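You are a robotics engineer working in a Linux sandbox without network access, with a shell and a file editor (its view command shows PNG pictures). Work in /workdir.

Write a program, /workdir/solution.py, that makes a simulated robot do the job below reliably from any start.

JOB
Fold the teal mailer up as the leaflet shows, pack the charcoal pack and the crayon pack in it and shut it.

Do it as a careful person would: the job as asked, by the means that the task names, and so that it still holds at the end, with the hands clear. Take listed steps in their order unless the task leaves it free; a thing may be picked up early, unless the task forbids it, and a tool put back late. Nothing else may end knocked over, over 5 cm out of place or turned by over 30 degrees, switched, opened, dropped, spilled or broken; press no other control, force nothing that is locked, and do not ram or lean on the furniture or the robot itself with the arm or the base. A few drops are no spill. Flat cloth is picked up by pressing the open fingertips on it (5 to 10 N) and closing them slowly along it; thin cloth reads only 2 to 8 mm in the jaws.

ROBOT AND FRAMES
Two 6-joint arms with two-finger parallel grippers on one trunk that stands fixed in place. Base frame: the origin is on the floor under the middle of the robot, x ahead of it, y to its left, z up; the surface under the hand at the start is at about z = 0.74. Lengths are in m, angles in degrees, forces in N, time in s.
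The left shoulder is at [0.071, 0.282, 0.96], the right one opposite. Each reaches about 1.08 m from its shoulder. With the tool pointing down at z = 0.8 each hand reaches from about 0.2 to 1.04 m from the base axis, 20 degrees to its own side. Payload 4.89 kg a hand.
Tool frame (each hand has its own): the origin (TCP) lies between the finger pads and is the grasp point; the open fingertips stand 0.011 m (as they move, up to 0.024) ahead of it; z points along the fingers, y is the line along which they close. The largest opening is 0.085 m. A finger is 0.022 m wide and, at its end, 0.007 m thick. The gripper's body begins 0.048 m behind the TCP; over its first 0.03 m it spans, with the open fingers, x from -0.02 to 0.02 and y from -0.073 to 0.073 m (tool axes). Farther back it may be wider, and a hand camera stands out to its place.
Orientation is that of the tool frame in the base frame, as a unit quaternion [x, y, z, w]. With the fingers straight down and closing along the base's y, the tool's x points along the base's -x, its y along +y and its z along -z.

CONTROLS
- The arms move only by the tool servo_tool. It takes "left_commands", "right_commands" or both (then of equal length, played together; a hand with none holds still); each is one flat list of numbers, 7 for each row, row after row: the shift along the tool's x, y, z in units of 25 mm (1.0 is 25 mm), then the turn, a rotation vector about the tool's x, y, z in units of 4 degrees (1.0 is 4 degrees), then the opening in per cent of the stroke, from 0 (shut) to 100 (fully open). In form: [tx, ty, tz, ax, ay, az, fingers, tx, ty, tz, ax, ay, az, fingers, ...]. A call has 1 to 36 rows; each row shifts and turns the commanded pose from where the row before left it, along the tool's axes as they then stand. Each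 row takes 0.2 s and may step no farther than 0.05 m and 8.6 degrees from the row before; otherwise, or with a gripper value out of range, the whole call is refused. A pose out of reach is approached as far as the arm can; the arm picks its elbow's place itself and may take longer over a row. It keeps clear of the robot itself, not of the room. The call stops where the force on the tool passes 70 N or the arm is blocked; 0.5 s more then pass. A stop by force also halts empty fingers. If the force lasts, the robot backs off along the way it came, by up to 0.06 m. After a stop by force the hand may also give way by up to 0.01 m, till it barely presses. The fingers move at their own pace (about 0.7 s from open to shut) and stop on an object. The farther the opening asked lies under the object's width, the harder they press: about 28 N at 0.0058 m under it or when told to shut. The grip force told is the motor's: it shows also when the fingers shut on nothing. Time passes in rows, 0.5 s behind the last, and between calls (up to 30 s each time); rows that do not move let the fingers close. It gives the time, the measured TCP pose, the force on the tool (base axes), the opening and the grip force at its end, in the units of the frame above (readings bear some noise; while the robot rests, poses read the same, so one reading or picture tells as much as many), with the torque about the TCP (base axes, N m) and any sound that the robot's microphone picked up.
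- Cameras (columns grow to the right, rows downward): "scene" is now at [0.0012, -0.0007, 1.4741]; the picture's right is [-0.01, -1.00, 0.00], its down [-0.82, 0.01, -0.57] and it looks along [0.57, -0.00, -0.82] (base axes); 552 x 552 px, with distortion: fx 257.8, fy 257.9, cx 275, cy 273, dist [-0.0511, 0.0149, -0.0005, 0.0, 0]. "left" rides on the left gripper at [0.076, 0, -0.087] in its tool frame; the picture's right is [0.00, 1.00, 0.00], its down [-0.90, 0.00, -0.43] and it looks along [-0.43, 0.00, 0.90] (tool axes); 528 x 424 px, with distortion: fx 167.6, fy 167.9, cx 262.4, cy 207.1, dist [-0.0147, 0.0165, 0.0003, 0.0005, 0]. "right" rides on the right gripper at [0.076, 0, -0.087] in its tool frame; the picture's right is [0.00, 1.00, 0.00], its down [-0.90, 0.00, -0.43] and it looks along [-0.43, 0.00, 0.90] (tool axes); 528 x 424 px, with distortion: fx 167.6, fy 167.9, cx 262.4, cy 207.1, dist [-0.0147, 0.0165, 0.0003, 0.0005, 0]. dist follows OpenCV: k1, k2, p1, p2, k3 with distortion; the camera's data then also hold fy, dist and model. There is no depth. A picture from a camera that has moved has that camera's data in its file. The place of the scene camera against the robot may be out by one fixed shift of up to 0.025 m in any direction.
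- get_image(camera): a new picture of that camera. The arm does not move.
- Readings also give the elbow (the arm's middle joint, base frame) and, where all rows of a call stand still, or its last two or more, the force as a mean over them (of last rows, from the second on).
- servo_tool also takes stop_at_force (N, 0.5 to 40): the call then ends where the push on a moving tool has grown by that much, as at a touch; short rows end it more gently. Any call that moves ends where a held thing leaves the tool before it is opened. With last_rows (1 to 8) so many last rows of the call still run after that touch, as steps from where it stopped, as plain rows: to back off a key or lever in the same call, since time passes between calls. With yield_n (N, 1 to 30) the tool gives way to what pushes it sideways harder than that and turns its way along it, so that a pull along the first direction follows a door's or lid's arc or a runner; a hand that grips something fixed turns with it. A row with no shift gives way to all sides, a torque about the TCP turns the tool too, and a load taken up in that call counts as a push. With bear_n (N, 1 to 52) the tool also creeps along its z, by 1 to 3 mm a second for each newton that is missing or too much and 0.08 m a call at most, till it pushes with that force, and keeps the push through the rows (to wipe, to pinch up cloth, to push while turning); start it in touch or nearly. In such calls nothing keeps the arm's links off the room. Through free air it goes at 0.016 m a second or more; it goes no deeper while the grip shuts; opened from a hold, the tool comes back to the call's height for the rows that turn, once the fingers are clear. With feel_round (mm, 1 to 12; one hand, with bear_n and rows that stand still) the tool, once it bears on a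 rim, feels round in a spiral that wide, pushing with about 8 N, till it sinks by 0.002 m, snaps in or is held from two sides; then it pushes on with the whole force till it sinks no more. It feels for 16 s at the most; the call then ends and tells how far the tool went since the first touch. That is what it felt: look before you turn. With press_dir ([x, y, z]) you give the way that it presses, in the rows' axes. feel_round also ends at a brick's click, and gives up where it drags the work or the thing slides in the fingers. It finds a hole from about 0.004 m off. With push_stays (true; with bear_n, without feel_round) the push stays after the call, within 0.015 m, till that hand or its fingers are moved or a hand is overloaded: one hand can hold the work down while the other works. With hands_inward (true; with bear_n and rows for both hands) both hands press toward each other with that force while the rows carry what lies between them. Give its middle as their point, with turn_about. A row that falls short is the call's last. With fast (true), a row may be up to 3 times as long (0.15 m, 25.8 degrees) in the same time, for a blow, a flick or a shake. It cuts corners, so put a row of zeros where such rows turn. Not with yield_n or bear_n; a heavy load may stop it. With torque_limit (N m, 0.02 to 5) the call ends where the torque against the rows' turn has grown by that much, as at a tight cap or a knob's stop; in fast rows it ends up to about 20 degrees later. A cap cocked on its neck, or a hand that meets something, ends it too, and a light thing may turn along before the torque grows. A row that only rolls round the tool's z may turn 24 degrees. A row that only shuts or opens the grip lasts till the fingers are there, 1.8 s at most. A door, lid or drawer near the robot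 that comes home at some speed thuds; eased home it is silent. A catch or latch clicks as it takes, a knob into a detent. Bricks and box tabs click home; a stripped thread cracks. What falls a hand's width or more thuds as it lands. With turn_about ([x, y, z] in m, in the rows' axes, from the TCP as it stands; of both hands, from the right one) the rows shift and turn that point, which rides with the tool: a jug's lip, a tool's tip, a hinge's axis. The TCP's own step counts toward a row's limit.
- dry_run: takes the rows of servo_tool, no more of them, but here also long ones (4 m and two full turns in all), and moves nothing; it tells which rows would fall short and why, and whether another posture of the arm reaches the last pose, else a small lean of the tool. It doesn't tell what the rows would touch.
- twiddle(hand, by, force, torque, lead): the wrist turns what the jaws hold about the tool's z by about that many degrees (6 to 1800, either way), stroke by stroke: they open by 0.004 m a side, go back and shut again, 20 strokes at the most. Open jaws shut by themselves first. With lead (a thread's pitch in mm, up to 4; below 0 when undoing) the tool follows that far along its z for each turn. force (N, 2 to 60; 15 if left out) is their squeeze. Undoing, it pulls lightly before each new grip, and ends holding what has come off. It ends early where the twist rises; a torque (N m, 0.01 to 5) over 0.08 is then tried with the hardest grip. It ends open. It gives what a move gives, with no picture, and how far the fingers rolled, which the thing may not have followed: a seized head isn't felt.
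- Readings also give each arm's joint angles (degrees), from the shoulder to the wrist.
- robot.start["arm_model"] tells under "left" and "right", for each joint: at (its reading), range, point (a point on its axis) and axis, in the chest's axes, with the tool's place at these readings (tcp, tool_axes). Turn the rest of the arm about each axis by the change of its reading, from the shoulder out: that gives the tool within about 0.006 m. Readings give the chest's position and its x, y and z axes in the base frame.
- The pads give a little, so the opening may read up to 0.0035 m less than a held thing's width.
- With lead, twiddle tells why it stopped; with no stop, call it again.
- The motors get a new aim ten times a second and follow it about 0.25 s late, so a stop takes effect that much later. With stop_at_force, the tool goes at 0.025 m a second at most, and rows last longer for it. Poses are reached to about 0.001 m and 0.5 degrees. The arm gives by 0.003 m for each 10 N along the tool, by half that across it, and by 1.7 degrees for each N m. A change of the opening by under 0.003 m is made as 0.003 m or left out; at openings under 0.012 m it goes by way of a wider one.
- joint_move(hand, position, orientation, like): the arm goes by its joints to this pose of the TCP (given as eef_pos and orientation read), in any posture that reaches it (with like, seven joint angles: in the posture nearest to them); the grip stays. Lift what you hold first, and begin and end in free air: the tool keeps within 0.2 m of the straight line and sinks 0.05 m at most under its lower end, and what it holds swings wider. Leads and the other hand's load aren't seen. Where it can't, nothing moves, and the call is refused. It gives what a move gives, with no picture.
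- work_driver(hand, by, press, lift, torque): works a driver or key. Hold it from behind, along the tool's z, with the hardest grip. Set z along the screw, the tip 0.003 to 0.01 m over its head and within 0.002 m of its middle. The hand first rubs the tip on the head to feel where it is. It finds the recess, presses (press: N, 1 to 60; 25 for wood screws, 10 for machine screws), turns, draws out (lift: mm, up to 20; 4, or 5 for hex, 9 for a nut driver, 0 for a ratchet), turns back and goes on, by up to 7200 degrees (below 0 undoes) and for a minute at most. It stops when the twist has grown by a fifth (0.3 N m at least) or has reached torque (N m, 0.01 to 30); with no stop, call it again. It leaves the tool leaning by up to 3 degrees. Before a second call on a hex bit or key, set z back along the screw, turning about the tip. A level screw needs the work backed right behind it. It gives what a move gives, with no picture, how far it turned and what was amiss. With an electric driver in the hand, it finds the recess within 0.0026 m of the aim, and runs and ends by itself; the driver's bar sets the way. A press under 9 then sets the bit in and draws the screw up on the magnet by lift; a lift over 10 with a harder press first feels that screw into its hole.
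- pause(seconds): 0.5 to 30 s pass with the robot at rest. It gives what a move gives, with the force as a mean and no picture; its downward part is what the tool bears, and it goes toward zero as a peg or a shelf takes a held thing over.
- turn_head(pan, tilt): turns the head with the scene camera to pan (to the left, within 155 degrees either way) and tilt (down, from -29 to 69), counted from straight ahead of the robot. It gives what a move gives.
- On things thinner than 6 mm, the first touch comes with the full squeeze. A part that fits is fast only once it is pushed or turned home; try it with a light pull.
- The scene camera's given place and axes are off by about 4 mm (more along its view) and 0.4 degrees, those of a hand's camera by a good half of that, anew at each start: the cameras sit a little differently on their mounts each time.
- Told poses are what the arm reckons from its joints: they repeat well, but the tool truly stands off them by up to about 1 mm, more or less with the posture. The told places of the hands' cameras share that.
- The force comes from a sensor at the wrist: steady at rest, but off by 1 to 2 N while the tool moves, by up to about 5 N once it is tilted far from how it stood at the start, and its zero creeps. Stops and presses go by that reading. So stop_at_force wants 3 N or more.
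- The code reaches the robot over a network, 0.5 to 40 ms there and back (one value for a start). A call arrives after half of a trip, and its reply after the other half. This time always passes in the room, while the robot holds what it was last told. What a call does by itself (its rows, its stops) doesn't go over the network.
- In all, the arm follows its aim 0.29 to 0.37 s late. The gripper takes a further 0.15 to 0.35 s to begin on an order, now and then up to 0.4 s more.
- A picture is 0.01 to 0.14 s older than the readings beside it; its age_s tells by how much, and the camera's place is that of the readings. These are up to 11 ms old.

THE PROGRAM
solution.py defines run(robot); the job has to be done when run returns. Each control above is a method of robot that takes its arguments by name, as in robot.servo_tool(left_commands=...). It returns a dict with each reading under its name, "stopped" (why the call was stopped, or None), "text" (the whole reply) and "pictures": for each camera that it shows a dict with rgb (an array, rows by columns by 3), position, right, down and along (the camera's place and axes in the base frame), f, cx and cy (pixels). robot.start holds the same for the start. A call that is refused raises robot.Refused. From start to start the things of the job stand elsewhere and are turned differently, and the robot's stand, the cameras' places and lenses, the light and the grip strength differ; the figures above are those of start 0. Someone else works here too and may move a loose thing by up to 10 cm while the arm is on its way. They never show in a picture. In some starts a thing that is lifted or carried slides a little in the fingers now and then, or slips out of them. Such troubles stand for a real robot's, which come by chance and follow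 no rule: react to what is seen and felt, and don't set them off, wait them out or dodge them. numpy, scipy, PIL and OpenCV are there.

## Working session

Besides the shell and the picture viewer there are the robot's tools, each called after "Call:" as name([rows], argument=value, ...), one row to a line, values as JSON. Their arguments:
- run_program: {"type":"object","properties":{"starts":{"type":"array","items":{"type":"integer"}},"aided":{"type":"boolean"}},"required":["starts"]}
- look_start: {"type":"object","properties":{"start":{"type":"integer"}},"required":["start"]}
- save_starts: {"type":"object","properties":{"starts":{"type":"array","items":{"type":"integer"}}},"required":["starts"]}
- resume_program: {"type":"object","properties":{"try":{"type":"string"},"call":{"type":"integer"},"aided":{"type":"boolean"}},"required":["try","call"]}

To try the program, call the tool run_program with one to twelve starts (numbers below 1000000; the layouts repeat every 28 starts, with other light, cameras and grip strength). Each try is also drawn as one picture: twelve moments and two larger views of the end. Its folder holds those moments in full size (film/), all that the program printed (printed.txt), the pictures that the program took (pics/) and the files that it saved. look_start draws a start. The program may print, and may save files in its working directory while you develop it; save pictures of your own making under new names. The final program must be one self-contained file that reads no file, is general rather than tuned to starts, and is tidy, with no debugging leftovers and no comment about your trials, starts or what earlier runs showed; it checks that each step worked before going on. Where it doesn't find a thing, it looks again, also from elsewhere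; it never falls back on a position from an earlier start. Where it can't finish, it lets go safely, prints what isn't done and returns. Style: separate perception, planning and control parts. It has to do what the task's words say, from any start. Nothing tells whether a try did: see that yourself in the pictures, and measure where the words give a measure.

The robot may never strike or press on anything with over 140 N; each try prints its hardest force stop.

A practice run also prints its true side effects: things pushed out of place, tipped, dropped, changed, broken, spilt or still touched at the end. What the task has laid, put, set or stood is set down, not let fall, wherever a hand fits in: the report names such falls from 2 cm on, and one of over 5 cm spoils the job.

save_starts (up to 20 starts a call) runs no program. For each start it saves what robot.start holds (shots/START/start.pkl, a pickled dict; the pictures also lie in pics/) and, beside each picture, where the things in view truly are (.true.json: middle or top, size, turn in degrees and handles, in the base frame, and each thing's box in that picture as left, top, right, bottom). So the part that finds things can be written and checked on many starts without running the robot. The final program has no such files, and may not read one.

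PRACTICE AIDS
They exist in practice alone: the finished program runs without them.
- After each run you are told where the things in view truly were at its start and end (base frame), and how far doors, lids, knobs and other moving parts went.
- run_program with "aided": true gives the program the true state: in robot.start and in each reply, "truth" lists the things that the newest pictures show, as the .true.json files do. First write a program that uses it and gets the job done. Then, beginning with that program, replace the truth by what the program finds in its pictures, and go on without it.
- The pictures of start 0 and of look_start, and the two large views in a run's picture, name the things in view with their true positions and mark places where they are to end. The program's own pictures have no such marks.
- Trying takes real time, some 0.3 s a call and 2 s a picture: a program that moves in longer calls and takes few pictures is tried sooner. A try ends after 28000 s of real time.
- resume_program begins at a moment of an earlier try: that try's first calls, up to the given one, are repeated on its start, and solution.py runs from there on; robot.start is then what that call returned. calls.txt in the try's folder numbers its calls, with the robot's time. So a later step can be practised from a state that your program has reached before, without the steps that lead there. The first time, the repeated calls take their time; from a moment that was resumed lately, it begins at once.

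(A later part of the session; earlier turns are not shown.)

Call:
run_program(starts=[1007,1010,1012,1013,1014,1015,1016,1017,1018,1019], aided=true)

```text
start 1007: the program ran to its end; ended at 638 s after 283 calls; force stops 0; side effects: none; picture: runs/063_start1007/film.png
truly, at the start (base frame, m): teal mailer middle [0.718, -0.045, 0.741], turned -135.0 degrees; charcoal pack middle [0.778, 0.259, 0.748], turned 48.0 degrees; teal mailer inside top [0.721, -0.048, 0.743], turned -135.0 degrees; crayon pack middle [0.751, -0.346, 0.748], turned 83.0 degrees; teal mailer right inner wall middle [0.575, -0.19, 0.741], turned to 0.0 degrees (shut 90.0, open 0.0); teal mailer right wall top middle [0.599, -0.166, 0.741], turned to 0.0 degrees (shut 90.0, open 0.0); teal mailer right outer wall middle [0.623, -0.141, 0.741], turned to -0.0 degrees (shut 90.0, open 0.0); teal mailer right back ear middle [0.691, -0.192, 0.741], turned to 0.0 degrees (shut 90.0, open 0.0); teal mailer right front ear middle [0.571, -0.074, 0.741], turned to -0.0 degrees (shut 90.0, open 0.0); teal mailer right lid wing middle [0.758, -0.246, 0.741], turned to 0.0 degrees (shut 90.0, open 0.0); teal mailer back wall middle [0.779, -0.105, 0.741], turned to -0.0 degrees (shut 90.0, open 0.0)
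truly, at the end (base frame, m): teal mailer middle [0.664, 0.0, 0.741], turned -88.0 degrees; charcoal pack middle [0.663, 0.001, 0.751], turned -88.0 degrees; teal mailer inside top [0.668, 0.0, 0.743], turned -88.0 degrees; teal mailer right wall top middle [0.667, -0.101, 0.804], turned to 92.9 degrees (shut 90.0, open 0.0); teal mailer left wall top middle [0.661, 0.1, 0.804], turned to 93.4 degrees (shut 90.0, open 0.0); teal mailer right outer wall middle [0.667, -0.104, 0.773], turned to 89.6 degrees (shut 90.0, open 0.0); teal mailer right back ear middle [0.697, -0.1, 0.771], turned to 89.5 degrees (shut 90.0, open 0.0); teal mailer right lid wing middle [0.668, -0.091, 0.779], turned to 94.1 degrees (shut 90.0, open 0.0); teal mailer left outer wall middle [0.661, 0.103, 0.773], turned to 89.6 degrees (shut 90.0, open 0.0); teal mailer right inner wall middle [0.667, -0.097, 0.773], turned to 86.5 degrees (shut 90.0, open 0.0); teal mailer left lid wing middle [0.663, 0.09, 0.779], turned to 94.0 degrees (shut 90.0, open 0.0); teal mailer left inner wall middle [0.661, 0.096, 0.773], turned to 85.9 degrees (shut 90.0, open 0.0); teal mailer right front ear middle [0.637, -0.101, 0.772], turned to 89.5 degrees (shut 90.0, open 0.0); teal mailer lid middle [0.665, 0.0, 0.802], turned to 91.4 degrees (shut 90.0, open 0.0); teal mailer back wall middle [0.718, 0.001, 0.773], turned to 91.1 degrees (shut 90.0, open 0.0); teal mailer tuck flap middle [0.613, -0.002, 0.772], turned to 88.2 degrees (shut 90.0, open 0.0)
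truly, parts that move: teal mailer right inner wall turns from 90 (shut) to 0 (open) degrees: 0 at the start, -0.1 to 110.6 on the way, 86.5 at the end; teal mailer right wall top turns from 90 (shut) to 0 (open) degrees: 0 at the start, 0 to 93.5 on the way, 92.9 at the end; teal mailer right outer wall turns from 90 (shut) to 0 (open) degrees: -0 at the start, -0 to 90.2 on the way, 89.6 at the end; teal mailer right back ear turns from 90 (shut) to 0 (open) degrees: 0 at the start, -36.7 to 148.6 on the way, 89.5 at the end; teal mailer right front ear turns from 90 (shut) to 0 (open) degrees: -0 at the start, -4.4 to 149 on the way, 89.5 at the end; teal mailer right lid wing turns from 90 (shut) to 0 (open) degrees: 0 at the start, 0 to 162.5 on the way, 94.1 at the end; teal mailer back wall turns from 90 (shut) to 0 (open) degrees: -0 at the start, -0.5 to 151.1 on the way, 91.1 at the end; teal mailer lid turns from 90 (shut) to 0 (open) degrees: -0 at the start, -64.8 to 91.4 on the way, 91.4 at the end
The mailer is folded, packed and shut.

start 1010: the program ran to its end; ended at 497 s after 216 calls; force stops 1, the hardest at 77 N; side effects: none; picture: runs/063_start1010/film.png
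truly, at the start (base frame, m): teal mailer middle [0.624, 0.071, 0.741], turned -57.0 degrees; charcoal pack middle [0.79, 0.397, 0.748], turned 35.0 degrees; teal mailer inside top [0.627, 0.074, 0.743], turned -57.0 degrees; crayon pack middle [0.74, -0.225, 0.748], turned 50.0 degrees; teal mailer right front ear middle [0.62, -0.078, 0.741], turned to -0.0 degrees (shut 90.0, open 0.0); teal mailer front wall middle [0.552, 0.025, 0.741], turned to 0.0 degrees (shut 90.0, open 0.0); teal mailer right outer wall middle [0.697, -0.042, 0.741], turned to -0.0 degrees (shut 90.0, open 0.0); teal mailer right wall top middle [0.716, -0.071, 0.741], turned to 0.0 degrees (shut 90.0, open 0.0); teal mailer left lid wing middle [0.704, 0.26, 0.741], turned to 0.0 degrees (shut 90.0, open 0.0); teal mailer right inner wall middle [0.734, -0.1, 0.741], turned to 0.0 degrees (shut 90.0, open 0.0); teal mailer left back ear middle [0.627, 0.221, 0.741], turned to 0.0 degrees (shut 90.0, open 0.0); teal mailer left inner wall middle [0.513, 0.243, 0.741], turned to 0.0 degrees (shut 90.0, open 0.0); teal mailer left wall top middle [0.532, 0.214, 0.741], turned to 0.0 degrees (shut 90.0, open 0.0); teal mailer left outer wall middle [0.551, 0.185, 0.741], turned to -0.0 degrees (shut 90.0, open 0.0); teal mailer right back ear middle [0.762, 0.013, 0.741], turned to 0.0 degrees (shut 90.0, open 0.0); teal mailer left front ear middle [0.486, 0.13, 0.741], turned to -0.0 degrees (shut 90.0, open 0.0)
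truly, at the end (base frame, m): teal mailer middle [0.608, -0.005, 0.741], turned -91.0 degrees; charcoal pack middle [0.79, 0.397, 0.748], turned 35.0 degrees; teal mailer inside top [0.612, -0.005, 0.743], turned -91.0 degrees; crayon pack middle [0.799, -0.31, 0.748], turned 0.0 degrees; teal mailer left lid wing middle [0.679, 0.11, 0.856], turned to 0.0 degrees (shut 90.0, open 0.0); teal mailer right lid wing middle [0.677, -0.121, 0.856], turned to -0.8 degrees (shut 90.0, open 0.0); teal mailer right wall top middle [0.606, -0.148, 0.794], turned to 37.4 degrees (shut 90.0, open 0.0); teal mailer right inner wall middle [0.606, -0.119, 0.809], turned to 70.3 degrees (shut 90.0, open 0.0); teal mailer left inner wall middle [0.61, 0.199, 0.742], turned to -0.0 degrees (shut 90.0, open 0.0); teal mailer left wall top middle [0.61, 0.165, 0.742], turned to 0.7 degrees (shut 90.0, open 0.0); teal mailer left back ear middle [0.644, 0.097, 0.775], turned to 84.4 degrees (shut 90.0, open 0.0); teal mailer right outer wall middle [0.606, -0.128, 0.766], turned to 51.1 degrees (shut 90.0, open 0.0); teal mailer tuck flap middle [0.686, -0.006, 0.936], turned to 1.3 degrees (shut 90.0, open 0.0); teal mailer right back ear middle [0.642, -0.107, 0.775], turned to 86.8 degrees (shut 90.0, open 0.0); teal mailer left front ear middle [0.573, 0.098, 0.775], turned to 84.6 degrees (shut 90.0, open 0.0); teal mailer left outer wall middle [0.609, 0.13, 0.742], turned to 0.3 degrees (shut 90.0, open 0.0)
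truly, parts that move: teal mailer right front ear turns from 90 (shut) to 0 (open) degrees: -0 at the start, -5.5 to 148.9 on the way, 85 at the end; teal mailer front wall turns from 90 (shut) to 0 (open) degrees: 0 at the start, -3.4 to 137.6 on the way, 79.4 at the end; teal mailer right outer wall turns from 90 (shut) to 0 (open) degrees: -0 at the start, -0 to 90.4 on the way, 51.1 at the end; teal mailer right wall top turns from 90 (shut) to 0 (open) degrees: 0 at the start, -3 to 67.7 on the way, 37.4 at the end; teal mailer left lid wing turns from 90 (shut) to 0 (open) degrees: 0 at the start, 0 to 0 on the way, 0 at the end; teal mailer right inner wall turns from 90 (shut) to 0 (open) degrees: 0 at the start, 0 to 122.6 on the way, 70.3 at the end; teal mailer left back ear turns from 90 (shut) to 0 (open) degrees: 0 at the start, -36.7 to 147.3 on the way, 84.4 at the end; teal mailer left inner wall turns from 90 (shut) to 0 (open) degrees: 0 at the start, 0 to 0 on the way, -0 at the end
Backing off: the right side wall is not locked yet (stopped in row 32 (right hand): the force on the tool passed its limit at 77 N (the readings are from after the stop); the commanded pose is now the measured one).
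Stopped: the right side wall is not locked. Not done: folding the mailer, packing the charcoal pack, packing the crayon pack, shutting the mailer.

start 1012: the program ran to its end; ended at 591 s after 260 calls; force stops 0; side effects: none; picture: runs/063_start1012/film.png
truly, at the start (base frame, m): teal mailer middle [0.594, 0.039, 0.741], turned -58.0 degrees; charcoal pack middle [0.676, 0.392, 0.748], turned 90.0 degrees; teal mailer inside top [0.597, 0.041, 0.743], turned -58.0 degrees; crayon pack middle [0.793, -0.286, 0.748], turned -63.0 degrees; teal mailer left lid wing middle [0.675, 0.227, 0.741], turned to 0.0 degrees (shut 90.0, open 0.0); teal mailer left back ear middle [0.598, 0.189, 0.741], turned to 0.0 degrees (shut 90.0, open 0.0); teal mailer left inner wall middle [0.484, 0.211, 0.741], turned to 0.0 degrees (shut 90.0, open 0.0); teal mailer left wall top middle [0.503, 0.182, 0.741], turned to 0.0 degrees (shut 90.0, open 0.0); teal mailer right front ear middle [0.589, -0.111, 0.741], turned to -0.0 degrees (shut 90.0, open 0.0); teal mailer right inner wall middle [0.703, -0.133, 0.741], turned to 0.0 degrees (shut 90.0, open 0.0); teal mailer left outer wall middle [0.521, 0.153, 0.741], turned to -0.0 degrees (shut 90.0, open 0.0); teal mailer right wall top middle [0.685, -0.104, 0.741], turned to 0.0 degrees (shut 90.0, open 0.0); teal mailer right outer wall middle [0.666, -0.075, 0.741], turned to -0.0 degrees (shut 90.0, open 0.0); teal mailer lid middle [0.737, 0.13, 0.741], turned to -0.0 degrees (shut 90.0, open 0.0); teal mailer back wall middle [0.666, 0.085, 0.741], turned to -0.0 degrees (shut 90.0, open 0.0); teal mailer tuck flap middle [0.804, 0.173, 0.741], turned to -0.0 degrees (shut 90.0, open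 0.0)
truly, at the end (base frame, m): teal mailer middle [0.558, 0.0, 0.741], turned -89.0 degrees; charcoal pack middle [0.558, 0.0, 0.751], turned 91.0 degrees; teal mailer inside top [0.562, 0.0, 0.743], turned -89.0 degrees; crayon pack middle [0.557, -0.003, 0.768], turned 90.0 degrees; teal mailer left wall top middle [0.557, 0.1, 0.804], turned to 93.7 degrees (shut 90.0, open 0.0); teal mailer right wall top middle [0.559, -0.101, 0.805], turned to 87.6 degrees (shut 90.0, open 0.0); teal mailer left outer wall middle [0.557, 0.103, 0.773], turned to 89.6 degrees (shut 90.0, open 0.0); teal mailer right back ear middle [0.589, -0.1, 0.771], turned to 89.5 degrees (shut 90.0, open 0.0); teal mailer right outer wall middle [0.559, -0.104, 0.773], turned to 89.6 degrees (shut 90.0, open 0.0); teal mailer left lid wing middle [0.559, 0.09, 0.779], turned to 95.0 degrees (shut 90.0, open 0.0); teal mailer right lid wing middle [0.56, -0.091, 0.779], turned to 93.6 degrees (shut 90.0, open 0.0); teal mailer left inner wall middle [0.557, 0.096, 0.773], turned to 85.7 degrees (shut 90.0, open 0.0); teal mailer right inner wall middle [0.559, -0.097, 0.774], turned to 91.7 degrees (shut 90.0, open 0.0); teal mailer right front ear middle [0.529, -0.101, 0.772], turned to 89.5 degrees (shut 90.0, open 0.0); teal mailer lid middle [0.559, 0.0, 0.802], turned to 91.3 degrees (shut 90.0, open 0.0); teal mailer back wall middle [0.612, 0.0, 0.773], turned to 91.2 degrees (shut 90.0, open 0.0)
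truly, parts that move: teal mailer left lid wing turns from 90 (shut) to 0 (open) degrees: 0 at the start, 0 to 164.4 on the way, 95 at the end; teal mailer left back ear turns from 90 (shut) to 0 (open) degrees: 0 at the start, -34.3 to 145.4 on the way, 89.5 at the end; teal mailer left inner wall turns from 90 (shut) to 0 (open) degrees: 0 at the start, 0 to 107.6 on the way, 85.7 at the end; teal mailer left wall top turns from 90 (shut) to 0 (open) degrees: 0 at the start, 0 to 98.5 on the way, 93.7 at the end; teal mailer right front ear turns from 90 (shut) to 0 (open) degrees: -0 at the start, -6 to 154.5 on the way, 89.5 at the end; teal mailer right inner wall turns from 90 (shut) to 0 (open) degrees: 0 at the start, 0 to 110.4 on the way, 91.7 at the end; teal mailer left outer wall turns from 90 (shut) to 0 (open) degrees: -0 at the start, -0.2 to 90.3 on the way, 89.6 at the end; teal mailer right wall top turns from 90 (shut) to 0 (open) degrees: 0 at the start, 0 to 89.3 on the way, 87.6 at the end
The mailer is folded, packed and shut.

start 1013: the program ran to its end; ended at 622 s after 278 calls; force stops 0; side effects: none; picture: runs/063_start1013/film.png
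truly, at the start (base frame, m): teal mailer middle [0.565, 0.088, 0.741], turned -112.0 degrees; charcoal pack middle [0.514, 0.426, 0.748], turned -49.0 degrees; teal mailer inside top [0.568, 0.087, 0.743], turned -112.0 degrees; crayon pack middle [0.541, -0.288, 0.748], turned 161.0 degrees; teal mailer right inner wall middle [0.49, -0.101, 0.741], turned to 0.0 degrees (shut 90.0, open 0.0); teal mailer right wall top middle [0.502, -0.07, 0.741], turned to 0.0 degrees (shut 90.0, open 0.0); teal mailer right back ear middle [0.597, -0.058, 0.741], turned to 0.0 degrees (shut 90.0, open 0.0); teal mailer right outer wall middle [0.515, -0.037, 0.741], turned to -0.0 degrees (shut 90.0, open 0.0); teal mailer right lid wing middle [0.68, -0.081, 0.741], turned to 0.0 degrees (shut 90.0, open 0.0); teal mailer left inner wall middle [0.64, 0.278, 0.741], turned to 0.0 degrees (shut 90.0, open 0.0); teal mailer left wall top middle [0.627, 0.246, 0.741], turned to 0.0 degrees (shut 90.0, open 0.0); teal mailer right front ear middle [0.441, 0.004, 0.741], turned to -0.0 degrees (shut 90.0, open 0.0); teal mailer left outer wall middle [0.614, 0.214, 0.741], turned to -0.0 degrees (shut 90.0, open 0.0); teal mailer left front ear middle [0.532, 0.234, 0.741], turned to -0.0 degrees (shut 90.0, open 0.0); teal mailer back wall middle [0.644, 0.057, 0.741], turned to -0.0 degrees (shut 90.0, open 0.0); teal mailer left back ear middle [0.688, 0.172, 0.741], turned to 0.0 degrees (shut 90.0, open 0.0)
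truly, at the end (base frame, m): teal mailer middle [0.552, 0.001, 0.741], turned -90.0 degrees; charcoal pack middle [0.552, -0.001, 0.751], turned -90.0 degrees; teal mailer inside top [0.556, 0.001, 0.743], turned -90.0 degrees; teal mailer left wall top middle [0.552, 0.101, 0.804], turned to 93.3 degrees (shut 90.0, open 0.0); teal mailer right wall top middle [0.552, -0.099, 0.804], turned to 93.0 degrees (shut 90.0, open 0.0); teal mailer left outer wall middle [0.552, 0.105, 0.773], turned to 89.6 degrees (shut 90.0, open 0.0); teal mailer right back ear middle [0.582, -0.099, 0.771], turned to 89.5 degrees (shut 90.0, open 0.0); teal mailer right outer wall middle [0.552, -0.102, 0.773], turned to 89.6 degrees (shut 90.0, open 0.0); teal mailer left lid wing middle [0.553, 0.092, 0.779], turned to 94.2 degrees (shut 90.0, open 0.0); teal mailer left inner wall middle [0.552, 0.098, 0.773], turned to 86.0 degrees (shut 90.0, open 0.0); teal mailer right lid wing middle [0.554, -0.089, 0.779], turned to 93.5 degrees (shut 90.0, open 0.0); teal mailer right inner wall middle [0.552, -0.095, 0.773], turned to 86.3 degrees (shut 90.0, open 0.0); teal mailer right front ear middle [0.522, -0.099, 0.772], turned to 89.5 degrees (shut 90.0, open 0.0); teal mailer lid middle [0.553, 0.001, 0.802], turned to 91.3 degrees (shut 90.0, open 0.0); teal mailer back wall middle [0.606, 0.001, 0.773], turned to 91.2 degrees (shut 90.0, open 0.0); teal mailer tuck flap middle [0.501, 0.001, 0.772], turned to 88.3 degrees (shut 90.0, open 0.0)
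truly, parts that move: teal mailer right inner wall turns from 90 (shut) to 0 (open) degrees: 0 at the start, 0 to 110.2 on the way, 86.3 at the end; teal mailer right wall top turns from 90 (shut) to 0 (open) degrees: 0 at the start, 0 to 93.5 on the way, 93 at the end; teal mailer right back ear turns from 90 (shut) to 0 (open) degrees: 0 at the start, -37.6 to 145.7 on the way, 89.5 at the end; teal mailer right outer wall turns from 90 (shut) to 0 (open) degrees: -0 at the start, -0 to 90 on the way, 89.6 at the end; teal mailer right lid wing turns from 90 (shut) to 0 (open) degrees: 0 at the start, 0 to 160.3 on the way, 93.5 at the end; teal mailer left inner wall turns from 90 (shut) to 0 (open) degrees: 0 at the start, 0 to 100.7 on the way, 86 at the end; teal mailer left wall top turns from 90 (shut) to 0 (open) degrees: 0 at the start, 0 to 99.1 on the way, 93.3 at the end; teal mailer right front ear turns from 90 (shut) to 0 (open) degrees: -0 at the start, -5.8 to 150.1 on the way, 89.5 at the end
Backing off: the charcoal pack is not in the mailer yet (stopped in row 5 (left hand): the force on the tool changed by as much as was asked; the commanded pose now lies on the row's line, as far along as the tool got).
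The mailer is folded, packed and shut.

start 1014: the program ran to its end; ended at 589 s after 256 calls; force stops 0; side effects: none; picture: runs/063_start1014/film.png
truly, at the start (base frame, m): teal mailer middle [0.707, 0.002, 0.741], turned -113.0 degrees; charcoal pack middle [0.747, 0.355, 0.748], turned -131.0 degrees; teal mailer inside top [0.711, 0.0, 0.743], turned -113.0 degrees; crayon pack middle [0.665, -0.341, 0.748], turned -179.0 degrees; teal mailer right inner wall middle [0.628, -0.186, 0.741], turned to 0.0 degrees (shut 90.0, open 0.0); teal mailer right wall top middle [0.641, -0.155, 0.741], turned to 0.0 degrees (shut 90.0, open 0.0); teal mailer left front ear middle [0.677, 0.148, 0.741], turned to -0.0 degrees (shut 90.0, open 0.0); teal mailer right outer wall middle [0.655, -0.123, 0.741], turned to -0.0 degrees (shut 90.0, open 0.0); teal mailer right back ear middle [0.736, -0.145, 0.741], turned to 0.0 degrees (shut 90.0, open 0.0); teal mailer right lid wing middle [0.819, -0.17, 0.741], turned to 0.0 degrees (shut 90.0, open 0.0); teal mailer right front ear middle [0.581, -0.08, 0.741], turned to -0.0 degrees (shut 90.0, open 0.0); teal mailer left wall top middle [0.773, 0.158, 0.741], turned to 0.0 degrees (shut 90.0, open 0.0); teal mailer left inner wall middle [0.786, 0.19, 0.741], turned to 0.0 degrees (shut 90.0, open 0.0); teal mailer front wall middle [0.628, 0.035, 0.741], turned to 0.0 degrees (shut 90.0, open 0.0); teal mailer left outer wall middle [0.759, 0.126, 0.741], turned to -0.0 degrees (shut 90.0, open 0.0); teal mailer back wall middle [0.786, -0.032, 0.741], turned to -0.0 degrees (shut 90.0, open 0.0)
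truly, at the end (base frame, m): teal mailer middle [0.667, -0.002, 0.741], turned -90.0 degrees; charcoal pack middle [0.665, -0.002, 0.751], turned 89.0 degrees; teal mailer inside top [0.671, -0.002, 0.743], turned -90.0 degrees; crayon pack middle [0.668, -0.003, 0.768], turned -91.0 degrees; teal mailer left wall top middle [0.667, 0.098, 0.804], turned to 92.8 degrees (shut 90.0, open 0.0); teal mailer right wall top middle [0.667, -0.102, 0.804], turned to 92.5 degrees (shut 90.0, open 0.0); teal mailer left outer wall middle [0.667, 0.102, 0.773], turned to 89.6 degrees (shut 90.0, open 0.0); teal mailer right back ear middle [0.697, -0.102, 0.771], turned to 89.5 degrees (shut 90.0, open 0.0); teal mailer right outer wall middle [0.667, -0.105, 0.773], turned to 89.6 degrees (shut 90.0, open 0.0); teal mailer left lid wing middle [0.668, 0.088, 0.779], turned to 94.6 degrees (shut 90.0, open 0.0); teal mailer left inner wall middle [0.667, 0.095, 0.773], turned to 86.6 degrees (shut 90.0, open 0.0); teal mailer right lid wing middle [0.668, -0.092, 0.779], turned to 93.7 degrees (shut 90.0, open 0.0); teal mailer right inner wall middle [0.667, -0.098, 0.773], turned to 86.8 degrees (shut 90.0, open 0.0); teal mailer right front ear middle [0.637, -0.102, 0.772], turned to 89.5 degrees (shut 90.0, open 0.0); teal mailer lid middle [0.667, -0.002, 0.802], turned to 91.3 degrees (shut 90.0, open 0.0); teal mailer back wall middle [0.721, -0.002, 0.773], turned to 91.2 degrees (shut 90.0, open 0.0)
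truly, parts that move: teal mailer right inner wall turns from 90 (shut) to 0 (open) degrees: 0 at the start, 0 to 110.4 on the way, 86.8 at the end; teal mailer right wall top turns from 90 (shut) to 0 (open) degrees: 0 at the start, 0 to 94.3 on the way, 92.5 at the end; teal mailer left front ear turns from 90 (shut) to 0 (open) degrees: -0 at the start, -4.8 to 150.6 on the way, 89.5 at the end; teal mailer right outer wall turns from 90 (shut) to 0 (open) degrees: -0 at the start, -0 to 90 on the way, 89.6 at the end; teal mailer right back ear turns from 90 (shut) to 0 (open) degrees: 0 at the start, -37.3 to 147.1 on the way, 89.5 at the end; teal mailer right lid wing turns from 90 (shut) to 0 (open) degrees: 0 at the start, 0 to 161.9 on the way, 93.7 at the end; teal mailer right front ear turns from 90 (shut) to 0 (open) degrees: -0 at the start, -4.8 to 151.2 on the way, 89.5 at the end; teal mailer left wall top turns from 90 (shut) to 0 (open) degrees: 0 at the start, 0 to 98.9 on the way, 92.8 at the end
The mailer is folded, packed and shut.

start 1015: the program ran to its end; ended at 723 s after 340 calls; force stops 0; side effects: none; picture: runs/063_start1015/film.png
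truly, at the start (base frame, m): teal mailer middle [0.511, 0.014, 0.741], turned -82.0 degrees; charcoal pack middle [0.752, 0.243, 0.748], turned -69.0 degrees; teal mailer inside top [0.515, 0.014, 0.743], turned -82.0 degrees; crayon pack middle [0.649, -0.223, 0.748], turned -169.0 degrees; teal mailer left inner wall middle [0.483, 0.216, 0.741], turned to 0.0 degrees (shut 90.0, open 0.0); teal mailer left wall top middle [0.488, 0.182, 0.741], turned to 0.0 degrees (shut 90.0, open 0.0); teal mailer left back ear middle [0.577, 0.148, 0.741], turned to 0.0 degrees (shut 90.0, open 0.0); teal mailer left outer wall middle [0.493, 0.148, 0.741], turned to -0.0 degrees (shut 90.0, open 0.0); teal mailer left lid wing middle [0.663, 0.151, 0.741], turned to 0.0 degrees (shut 90.0, open 0.0); teal mailer left front ear middle [0.411, 0.125, 0.741], turned to -0.0 degrees (shut 90.0, open 0.0); teal mailer right inner wall middle [0.539, -0.188, 0.741], turned to 0.0 degrees (shut 90.0, open 0.0); teal mailer right wall top middle [0.535, -0.154, 0.741], turned to 0.0 degrees (shut 90.0, open 0.0); teal mailer back wall middle [0.596, 0.026, 0.741], turned to -0.0 degrees (shut 90.0, open 0.0); teal mailer right outer wall middle [0.53, -0.12, 0.741], turned to -0.0 degrees (shut 90.0, open 0.0); teal mailer right front ear middle [0.445, -0.12, 0.741], turned to -0.0 degrees (shut 90.0, open 0.0); teal mailer lid middle [0.679, 0.037, 0.741], turned to -0.0 degrees (shut 90.0, open 0.0)
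truly, at the end (base frame, m): teal mailer middle [0.555, 0.009, 0.741], turned -94.0 degrees; charcoal pack middle [0.542, 0.037, 0.751], turned -90.0 degrees; teal mailer inside top [0.559, 0.008, 0.743], turned -94.0 degrees; crayon pack middle [0.554, -0.032, 0.768], turned -80.0 degrees; teal mailer left wall top middle [0.561, 0.109, 0.804], turned to 93.7 degrees (shut 90.0, open 0.0); teal mailer right wall top middle [0.548, -0.091, 0.804], turned to 92.8 degrees (shut 90.0, open 0.0); teal mailer right lid wing middle [0.546, -0.083, 0.791], turned to 89.8 degrees (shut 90.0, open 0.0); teal mailer right back ear middle [0.578, -0.093, 0.771], turned to 89.5 degrees (shut 90.0, open 0.0); teal mailer left lid wing middle [0.558, 0.096, 0.791], turned to 100.4 degrees (shut 90.0, open 0.0); teal mailer left outer wall middle [0.562, 0.112, 0.773], turned to 89.6 degrees (shut 90.0, open 0.0); teal mailer right outer wall middle [0.548, -0.095, 0.773], turned to 89.6 degrees (shut 90.0, open 0.0); teal mailer right inner wall middle [0.548, -0.088, 0.773], turned to 86.6 degrees (shut 90.0, open 0.0); teal mailer right front ear middle [0.518, -0.089, 0.772], turned to 89.5 degrees (shut 90.0, open 0.0); teal mailer lid middle [0.556, 0.009, 0.814], turned to 79.0 degrees (shut 90.0, open 0.0); teal mailer back wall middle [0.608, 0.005, 0.773], turned to 91.0 degrees (shut 90.0, open 0.0); teal mailer tuck flap middle [0.504, 0.012, 0.794], turned to 98.8 degrees (shut 90.0, open 0.0)
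truly, parts that move: teal mailer left inner wall turns from 90 (shut) to 0 (open) degrees: 0 at the start, 0 to 108 on the way, 85.6 at the end; teal mailer left wall top turns from 90 (shut) to 0 (open) degrees: 0 at the start, 0 to 99 on the way, 93.7 at the end; teal mailer left back ear turns from 90 (shut) to 0 (open) degrees: 0 at the start, -32.9 to 144.9 on the way, 89.5 at the end; teal mailer left outer wall turns from 90 (shut) to 0 (open) degrees: -0 at the start, -0.1 to 90.2 on the way, 89.6 at the end; teal mailer left lid wing turns from 90 (shut) to 0 (open) degrees: 0 at the start, 0 to 164 on the way, 100.4 at the end; teal mailer left front ear turns from 90 (shut) to 0 (open) degrees: -0 at the start, -6.7 to 147.2 on the way, 89.5 at the end; teal mailer right inner wall turns from 90 (shut) to 0 (open) degrees: 0 at the start, 0 to 109.8 on the way, 86.6 at the end; teal mailer right wall top turns from 90 (shut) to 0 (open) degrees: 0 at the start, 0 to 94 on the way, 92.8 at the end
Backing off: the crayon pack is not in the mailer yet (it is not between the jaws).
The mailer is folded, packed and shut.

start 1016: the program ran to its end; ended at 576 s after 256 calls; force stops 0; side effects: none; picture: runs/063_start1016/film.png
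truly, at the start (base frame, m): teal mailer middle [0.73, -0.007, 0.741], turned -64.0 degrees; charcoal pack middle [0.785, 0.309, 0.748], turned -27.0 degrees; teal mailer inside top [0.734, -0.005, 0.743], turned -64.0 degrees; crayon pack middle [0.863, -0.36, 0.748], turned -56.0 degrees; teal mailer right front ear middle [0.709, -0.155, 0.741], turned to -0.0 degrees (shut 90.0, open 0.0); teal mailer right inner wall middle [0.819, -0.191, 0.741], turned to 0.0 degrees (shut 90.0, open 0.0); teal mailer left inner wall middle [0.642, 0.177, 0.741], turned to 0.0 degrees (shut 90.0, open 0.0); teal mailer right wall top middle [0.804, -0.16, 0.741], turned to 0.0 degrees (shut 90.0, open 0.0); teal mailer left wall top middle [0.657, 0.146, 0.741], turned to 0.0 degrees (shut 90.0, open 0.0); teal mailer right outer wall middle [0.789, -0.128, 0.741], turned to -0.0 degrees (shut 90.0, open 0.0); teal mailer left outer wall middle [0.672, 0.115, 0.741], turned to -0.0 degrees (shut 90.0, open 0.0); teal mailer left front ear middle [0.601, 0.068, 0.741], turned to -0.0 degrees (shut 90.0, open 0.0); teal mailer left back ear middle [0.752, 0.141, 0.741], turned to 0.0 degrees (shut 90.0, open 0.0); teal mailer front wall middle [0.654, -0.044, 0.741], turned to 0.0 degrees (shut 90.0, open 0.0); teal mailer right back ear middle [0.86, -0.082, 0.741], turned to 0.0 degrees (shut 90.0, open 0.0); teal mailer left lid wing middle [0.833, 0.171, 0.741], turned to 0.0 degrees (shut 90.0, open 0.0)
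truly, at the end (base frame, m): teal mailer middle [0.663, -0.002, 0.741], turned -91.0 degrees; charcoal pack middle [0.662, -0.003, 0.751], turned -91.0 degrees; teal mailer inside top [0.667, -0.002, 0.743], turned -91.0 degrees; crayon pack middle [0.663, -0.002, 0.768], turned 89.0 degrees; teal mailer left wall top middle [0.664, 0.098, 0.804], turned to 93.0 degrees (shut 90.0, open 0.0); teal mailer right wall top middle [0.661, -0.102, 0.804], turned to 92.6 degrees (shut 90.0, open 0.0); teal mailer left outer wall middle [0.664, 0.101, 0.773], turned to 89.6 degrees (shut 90.0, open 0.0); teal mailer left lid wing middle [0.665, 0.088, 0.779], turned to 94.3 degrees (shut 90.0, open 0.0); teal mailer right back ear middle [0.69, -0.103, 0.771], turned to 89.5 degrees (shut 90.0, open 0.0); teal mailer right outer wall middle [0.661, -0.106, 0.773], turned to 89.6 degrees (shut 90.0, open 0.0); teal mailer left inner wall middle [0.664, 0.094, 0.773], turned to 86.4 degrees (shut 90.0, open 0.0); teal mailer right lid wing middle [0.662, -0.092, 0.779], turned to 94.0 degrees (shut 90.0, open 0.0); teal mailer right inner wall middle [0.661, -0.098, 0.773], turned to 86.7 degrees (shut 90.0, open 0.0); teal mailer right front ear middle [0.63, -0.102, 0.772], turned to 89.5 degrees (shut 90.0, open 0.0); teal mailer lid middle [0.663, -0.002, 0.802], turned to 91.3 degrees (shut 90.0, open 0.0); teal mailer back wall middle [0.716, -0.003, 0.773], turned to 91.2 degrees (shut 90.0, open 0.0)
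truly, parts that move: teal mailer right front ear turns from 90 (shut) to 0 (open) degrees: -0 at the start, -7.2 to 149.5 on the way, 89.5 at the end; teal mailer right inner wall turns from 90 (shut) to 0 (open) degrees: 0 at the start, 0 to 110.6 on the way, 86.7 at the end; teal mailer left inner wall turns from 90 (shut) to 0 (open) degrees: 0 at the start, 0 to 109.1 on the way, 86.4 at the end; teal mailer right wall top turns from 90 (shut) to 0 (open) degrees: 0 at the start, 0 to 94.2 on the way, 92.6 at the end; teal mailer left wall top turns from 90 (shut) to 0 (open) degrees: 0 at the start, 0 to 98.8 on the way, 93 at the end; teal mailer right outer wall turns from 90 (shut) to 0 (open) degrees: -0 at the start, -0 to 90.1 on the way, 89.6 at the end; teal mailer left outer wall turns from 90 (shut) to 0 (open) degrees: -0 at the start, -0.2 to 90.2 on the way, 89.6 at the end; teal mailer left front ear turns from 90 (shut) to 0 (open) degrees: -0 at the start, -7.2 to 148.1 on the way, 89.5 at the end
The mailer is folded, packed and shut.

start 1017: the program ran to its end; ended at 628 s after 279 calls; force stops 0; side effects: none; picture: runs/063_start1017/film.png
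truly, at the start (base frame, m): teal mailer middle [0.818, 0.061, 0.741], turned 111.0 degrees; charcoal pack middle [0.746, 0.39, 0.748], turned 9.0 degrees; teal mailer inside top [0.814, 0.06, 0.743], turned 111.0 degrees; crayon pack middle [0.913, -0.257, 0.748], turned 63.0 degrees; teal mailer right lid wing middle [0.618, 0.109, 0.741], turned to 0.0 degrees (shut 90.0, open 0.0); teal mailer right back ear middle [0.695, 0.147, 0.741], turned to 0.0 degrees (shut 90.0, open 0.0); teal mailer right inner wall middle [0.746, 0.252, 0.741], turned to 0.0 degrees (shut 90.0, open 0.0); teal mailer right wall top middle [0.758, 0.22, 0.741], turned to 0.0 degrees (shut 90.0, open 0.0); teal mailer left lid wing middle [0.699, -0.107, 0.741], turned to 0.0 degrees (shut 90.0, open 0.0); teal mailer right outer wall middle [0.77, 0.187, 0.741], turned to -0.0 degrees (shut 90.0, open 0.0); teal mailer tuck flap middle [0.584, -0.027, 0.741], turned to -0.0 degrees (shut 90.0, open 0.0); teal mailer lid middle [0.659, 0.001, 0.741], turned to -0.0 degrees (shut 90.0, open 0.0); teal mailer left back ear middle [0.782, -0.084, 0.741], turned to 0.0 degrees (shut 90.0, open 0.0); teal mailer right front ear middle [0.853, 0.206, 0.741], turned to -0.0 degrees (shut 90.0, open 0.0); teal mailer back wall middle [0.737, 0.031, 0.741], turned to -0.0 degrees (shut 90.0, open 0.0); teal mailer left outer wall middle [0.865, -0.065, 0.741], turned to -0.0 degrees (shut 90.0, open 0.0)
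truly, at the end (base frame, m): teal mailer middle [0.661, 0.003, 0.741], turned -88.0 degrees; charcoal pack middle [0.66, 0.003, 0.751], turned -87.0 degrees; teal mailer inside top [0.665, 0.003, 0.743], turned -88.0 degrees; crayon pack middle [0.661, 0.004, 0.768], turned 92.0 degrees; teal mailer left wall top middle [0.656, 0.103, 0.804], turned to 92.9 degrees (shut 90.0, open 0.0); teal mailer right wall top middle [0.665, -0.097, 0.804], turned to 92.7 degrees (shut 90.0, open 0.0); teal mailer left outer wall middle [0.656, 0.107, 0.773], turned to 89.6 degrees (shut 90.0, open 0.0); teal mailer right outer wall middle [0.665, -0.1, 0.773], turned to 89.6 degrees (shut 90.0, open 0.0); teal mailer right back ear middle [0.694, -0.096, 0.771], turned to 89.5 degrees (shut 90.0, open 0.0); teal mailer left lid wing middle [0.658, 0.094, 0.779], turned to 93.9 degrees (shut 90.0, open 0.0); teal mailer right lid wing middle [0.665, -0.087, 0.779], turned to 93.0 degrees (shut 90.0, open 0.0); teal mailer left inner wall middle [0.657, 0.1, 0.773], turned to 86.4 degrees (shut 90.0, open 0.0); teal mailer right inner wall middle [0.665, -0.093, 0.773], turned to 86.6 degrees (shut 90.0, open 0.0); teal mailer right front ear middle [0.634, -0.098, 0.772], turned to 89.5 degrees (shut 90.0, open 0.0); teal mailer lid middle [0.661, 0.003, 0.802], turned to 91.3 degrees (shut 90.0, open 0.0); teal mailer back wall middle [0.714, 0.005, 0.773], turned to 91.2 degrees (shut 90.0, open 0.0)
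truly, parts that move: teal mailer right lid wing turns from 90 (shut) to 0 (open) degrees: 0 at the start, 0 to 161 on the way, 93 at the end; teal mailer right back ear turns from 90 (shut) to 0 (open) degrees: 0 at the start, -35 to 148.2 on the way, 89.5 at the end; teal mailer right inner wall turns from 90 (shut) to 0 (open) degrees: 0 at the start, 0 to 108.6 on the way, 86.6 at the end; teal mailer right wall top turns from 90 (shut) to 0 (open) degrees: 0 at the start, 0 to 93.4 on the way, 92.7 at the end; teal mailer left lid wing turns from 90 (shut) to 0 (open) degrees: 0 at the start, 0 to 162.5 on the way, 93.9 at the end; teal mailer right outer wall turns from 90 (shut) to 0 (open) degrees: -0 at the start, -0 to 90 on the way, 89.6 at the end; teal mailer tuck flap turns from 90 (shut) to 0 (open) degrees: -0 at the start, -0 to 131 on the way, 88.3 at the end; teal mailer lid turns from 90 (shut) to 0 (open) degrees: -0 at the start, -65.2 to 91.4 on the way, 91.3 at the end
The mailer is folded, packed and shut.

start 1018: the program ran to its end; ended at 579 s after 255 calls; force stops 0; side effects: none; picture: runs/063_start1018/film.png
truly, at the start (base frame, m): teal mailer middle [0.726, -0.094, 0.741], turned -68.0 degrees; charcoal pack middle [0.848, 0.218, 0.748], turned 162.0 degrees; teal mailer inside top [0.73, -0.092, 0.743], turned -68.0 degrees; crayon pack middle [0.874, -0.4, 0.748], turned 12.0 degrees; teal mailer right front ear middle [0.693, -0.24, 0.741], turned to -0.0 degrees (shut 90.0, open 0.0); teal mailer right inner wall middle [0.801, -0.284, 0.741], turned to 0.0 degrees (shut 90.0, open 0.0); teal mailer right wall top middle [0.789, -0.252, 0.741], turned to 0.0 degrees (shut 90.0, open 0.0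); teal mailer right outer wall middle [0.776, -0.219, 0.741], turned to -0.0 degrees (shut 90.0, open 0.0); teal mailer front wall middle [0.647, -0.125, 0.741], turned to 0.0 degrees (shut 90.0, open 0.0); teal mailer right back ear middle [0.85, -0.178, 0.741], turned to 0.0 degrees (shut 90.0, open 0.0); teal mailer back wall middle [0.806, -0.062, 0.741], turned to -0.0 degrees (shut 90.0, open 0.0); teal mailer right lid wing middle [0.926, -0.139, 0.741], turned to 0.0 degrees (shut 90.0, open 0.0)
truly, at the end (base frame, m): teal mailer middle [0.665, 0.002, 0.741], turned -89.0 degrees; charcoal pack middle [0.665, 0.003, 0.751], turned 91.0 degrees; teal mailer inside top [0.669, 0.002, 0.743], turned -89.0 degrees; crayon pack middle [0.665, 0.0, 0.768], turned 91.0 degrees; teal mailer right wall top middle [0.667, -0.098, 0.804], turned to 93.0 degrees (shut 90.0, open 0.0); teal mailer left wall top middle [0.664, 0.102, 0.804], turned to 93.2 degrees (shut 90.0, open 0.0); teal mailer right back ear middle [0.696, -0.098, 0.771], turned to 89.5 degrees (shut 90.0, open 0.0); teal mailer left outer wall middle [0.664, 0.105, 0.773], turned to 89.6 degrees (shut 90.0, open 0.0); teal mailer right outer wall middle [0.667, -0.102, 0.773], turned to 89.6 degrees (shut 90.0, open 0.0); teal mailer right lid wing middle [0.668, -0.089, 0.779], turned to 93.5 degrees (shut 90.0, open 0.0); teal mailer left lid wing middle [0.665, 0.092, 0.779], turned to 94.5 degrees (shut 90.0, open 0.0); teal mailer left inner wall middle [0.664, 0.098, 0.773], turned to 86.1 degrees (shut 90.0, open 0.0); teal mailer right inner wall middle [0.667, -0.095, 0.773], turned to 86.3 degrees (shut 90.0, open 0.0); teal mailer right front ear middle [0.636, -0.099, 0.772], turned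 to 89.5 degrees (shut 90.0, open 0.0); teal mailer lid middle [0.666, 0.002, 0.802], turned to 91.3 degrees (shut 90.0, open 0.0); teal mailer back wall middle [0.719, 0.003, 0.773], turned to 91.1 degrees (shut 90.0, open 0.0)
truly, parts that move: teal mailer right front ear turns from 90 (shut) to 0 (open) degrees: -0 at the start, -5.3 to 150.1 on the way, 89.5 at the end; teal mailer right inner wall turns from 90 (shut) to 0 (open) degrees: 0 at the start, 0 to 110.1 on the way, 86.3 at the end; teal mailer right wall top turns from 90 (shut) to 0 (open) degrees: 0 at the start, 0 to 93.6 on the way, 93 at the end; teal mailer right outer wall turns from 90 (shut) to 0 (open) degrees: -0 at the start, -0 to 90 on the way, 89.6 at the end; teal mailer front wall turns from 90 (shut) to 0 (open) degrees: 0 at the start, -3.2 to 137.4 on the way, 89.3 at the end; teal mailer right back ear turns from 90 (shut) to 0 (open) degrees: 0 at the start, -35.8 to 148.6 on the way, 89.5 at the end; teal mailer back wall turns from 90 (shut) to 0 (open) degrees: -0 at the start, -0.4 to 150.8 on the way, 91.1 at the end; teal mailer right lid wing turns from 90 (shut) to 0 (open) degrees: 0 at the start, 0 to 161.6 on the way, 93.5 at the end
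The mailer is folded, packed and shut.

start 1019: the program ran to its end; ended at 570 s after 256 calls; force stops 0; side effects: none; picture: runs/063_start1019/film.png
truly, at the start (base frame, m): teal mailer middle [0.68, -0.049, 0.741], turned -103.0 degrees; charcoal pack middle [0.691, 0.317, 0.748], turned -9.0 degrees; teal mailer inside top [0.683, -0.05, 0.743], turned -103.0 degrees; crayon pack middle [0.765, -0.286, 0.748], turned 45.0 degrees; teal mailer right inner wall middle [0.634, -0.248, 0.741], turned to 0.0 degrees (shut 90.0, open 0.0); teal mailer right wall top middle [0.642, -0.215, 0.741], turned to 0.0 degrees (shut 90.0, open 0.0); teal mailer right front ear middle [0.57, -0.151, 0.741], turned to -0.0 degrees (shut 90.0, open 0.0); teal mailer right outer wall middle [0.65, -0.181, 0.741], turned to -0.0 degrees (shut 90.0, open 0.0); teal mailer left front ear middle [0.625, 0.09, 0.741], turned to -0.0 degrees (shut 90.0, open 0.0); teal mailer right back ear middle [0.734, -0.189, 0.741], turned to 0.0 degrees (shut 90.0, open 0.0); teal mailer left inner wall middle [0.725, 0.15, 0.741], turned to 0.0 degrees (shut 90.0, open 0.0); teal mailer left wall top middle [0.717, 0.116, 0.741], turned to 0.0 degrees (shut 90.0, open 0.0); teal mailer left outer wall middle [0.71, 0.082, 0.741], turned to -0.0 degrees (shut 90.0, open 0.0); teal mailer front wall middle [0.596, -0.03, 0.741], turned to 0.0 degrees (shut 90.0, open 0.0); teal mailer right lid wing middle [0.819, -0.199, 0.741], turned to 0.0 degrees (shut 90.0, open 0.0); teal mailer back wall middle [0.763, -0.068, 0.741], turned to -0.0 degrees (shut 90.0, open 0.0)
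truly, at the end (base frame, m): teal mailer middle [0.664, 0.001, 0.741], turned -89.0 degrees; charcoal pack middle [0.662, 0.003, 0.751], turned -89.0 degrees; teal mailer inside top [0.668, 0.001, 0.743], turned -89.0 degrees; crayon pack middle [0.663, 0.0, 0.768], turned 91.0 degrees; teal mailer left wall top middle [0.662, 0.101, 0.804], turned to 93.4 degrees (shut 90.0, open 0.0); teal mailer right wall top middle [0.665, -0.099, 0.804], turned to 93.2 degrees (shut 90.0, open 0.0); teal mailer left outer wall middle [0.662, 0.104, 0.773], turned to 89.6 degrees (shut 90.0, open 0.0); teal mailer right back ear middle [0.695, -0.099, 0.771], turned to 89.5 degrees (shut 90.0, open 0.0); teal mailer right outer wall middle [0.665, -0.103, 0.773], turned to 89.6 degrees (shut 90.0, open 0.0); teal mailer left lid wing middle [0.663, 0.092, 0.779], turned to 93.0 degrees (shut 90.0, open 0.0); teal mailer left inner wall middle [0.662, 0.097, 0.773], turned to 86.0 degrees (shut 90.0, open 0.0); teal mailer right lid wing middle [0.666, -0.09, 0.779], turned to 93.7 degrees (shut 90.0, open 0.0); teal mailer right inner wall middle [0.665, -0.096, 0.773], turned to 86.2 degrees (shut 90.0, open 0.0); teal mailer right front ear middle [0.634, -0.1, 0.772], turned to 89.5 degrees (shut 90.0, open 0.0); teal mailer lid middle [0.664, 0.001, 0.802], turned to 91.3 degrees (shut 90.0, open 0.0); teal mailer back wall middle [0.717, 0.002, 0.773], turned to 91.2 degrees (shut 90.0, open 0.0)
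truly, parts that move: teal mailer right inner wall turns from 90 (shut) to 0 (open) degrees: 0 at the start, 0 to 110.7 on the way, 86.2 at the end; teal mailer right wall top turns from 90 (shut) to 0 (open) degrees: 0 at the start, 0 to 93.9 on the way, 93.2 at the end; teal mailer right front ear turns from 90 (shut) to 0 (open) degrees: -0 at the start, -5.6 to 147.3 on the way, 89.5 at the end; teal mailer right outer wall turns from 90 (shut) to 0 (open) degrees: -0 at the start, -0 to 90 on the way, 89.6 at the end; teal mailer left front ear turns from 90 (shut) to 0 (open) degrees: -0 at the start, -5.6 to 149 on the way, 89.5 at the end; teal mailer right back ear turns from 90 (shut) to 0 (open) degrees: 0 at the start, -35.8 to 147.7 on the way, 89.5 at the end; teal mailer left inner wall turns from 90 (shut) to 0 (open) degrees: 0 at the start, 0 to 109.8 on the way, 86 at the end; teal mailer left wall top turns from 90 (shut) to 0 (open) degrees: 0 at the start, 0 to 98.6 on the way, 93.4 at the end
The mailer is folded, packed and shut.
```

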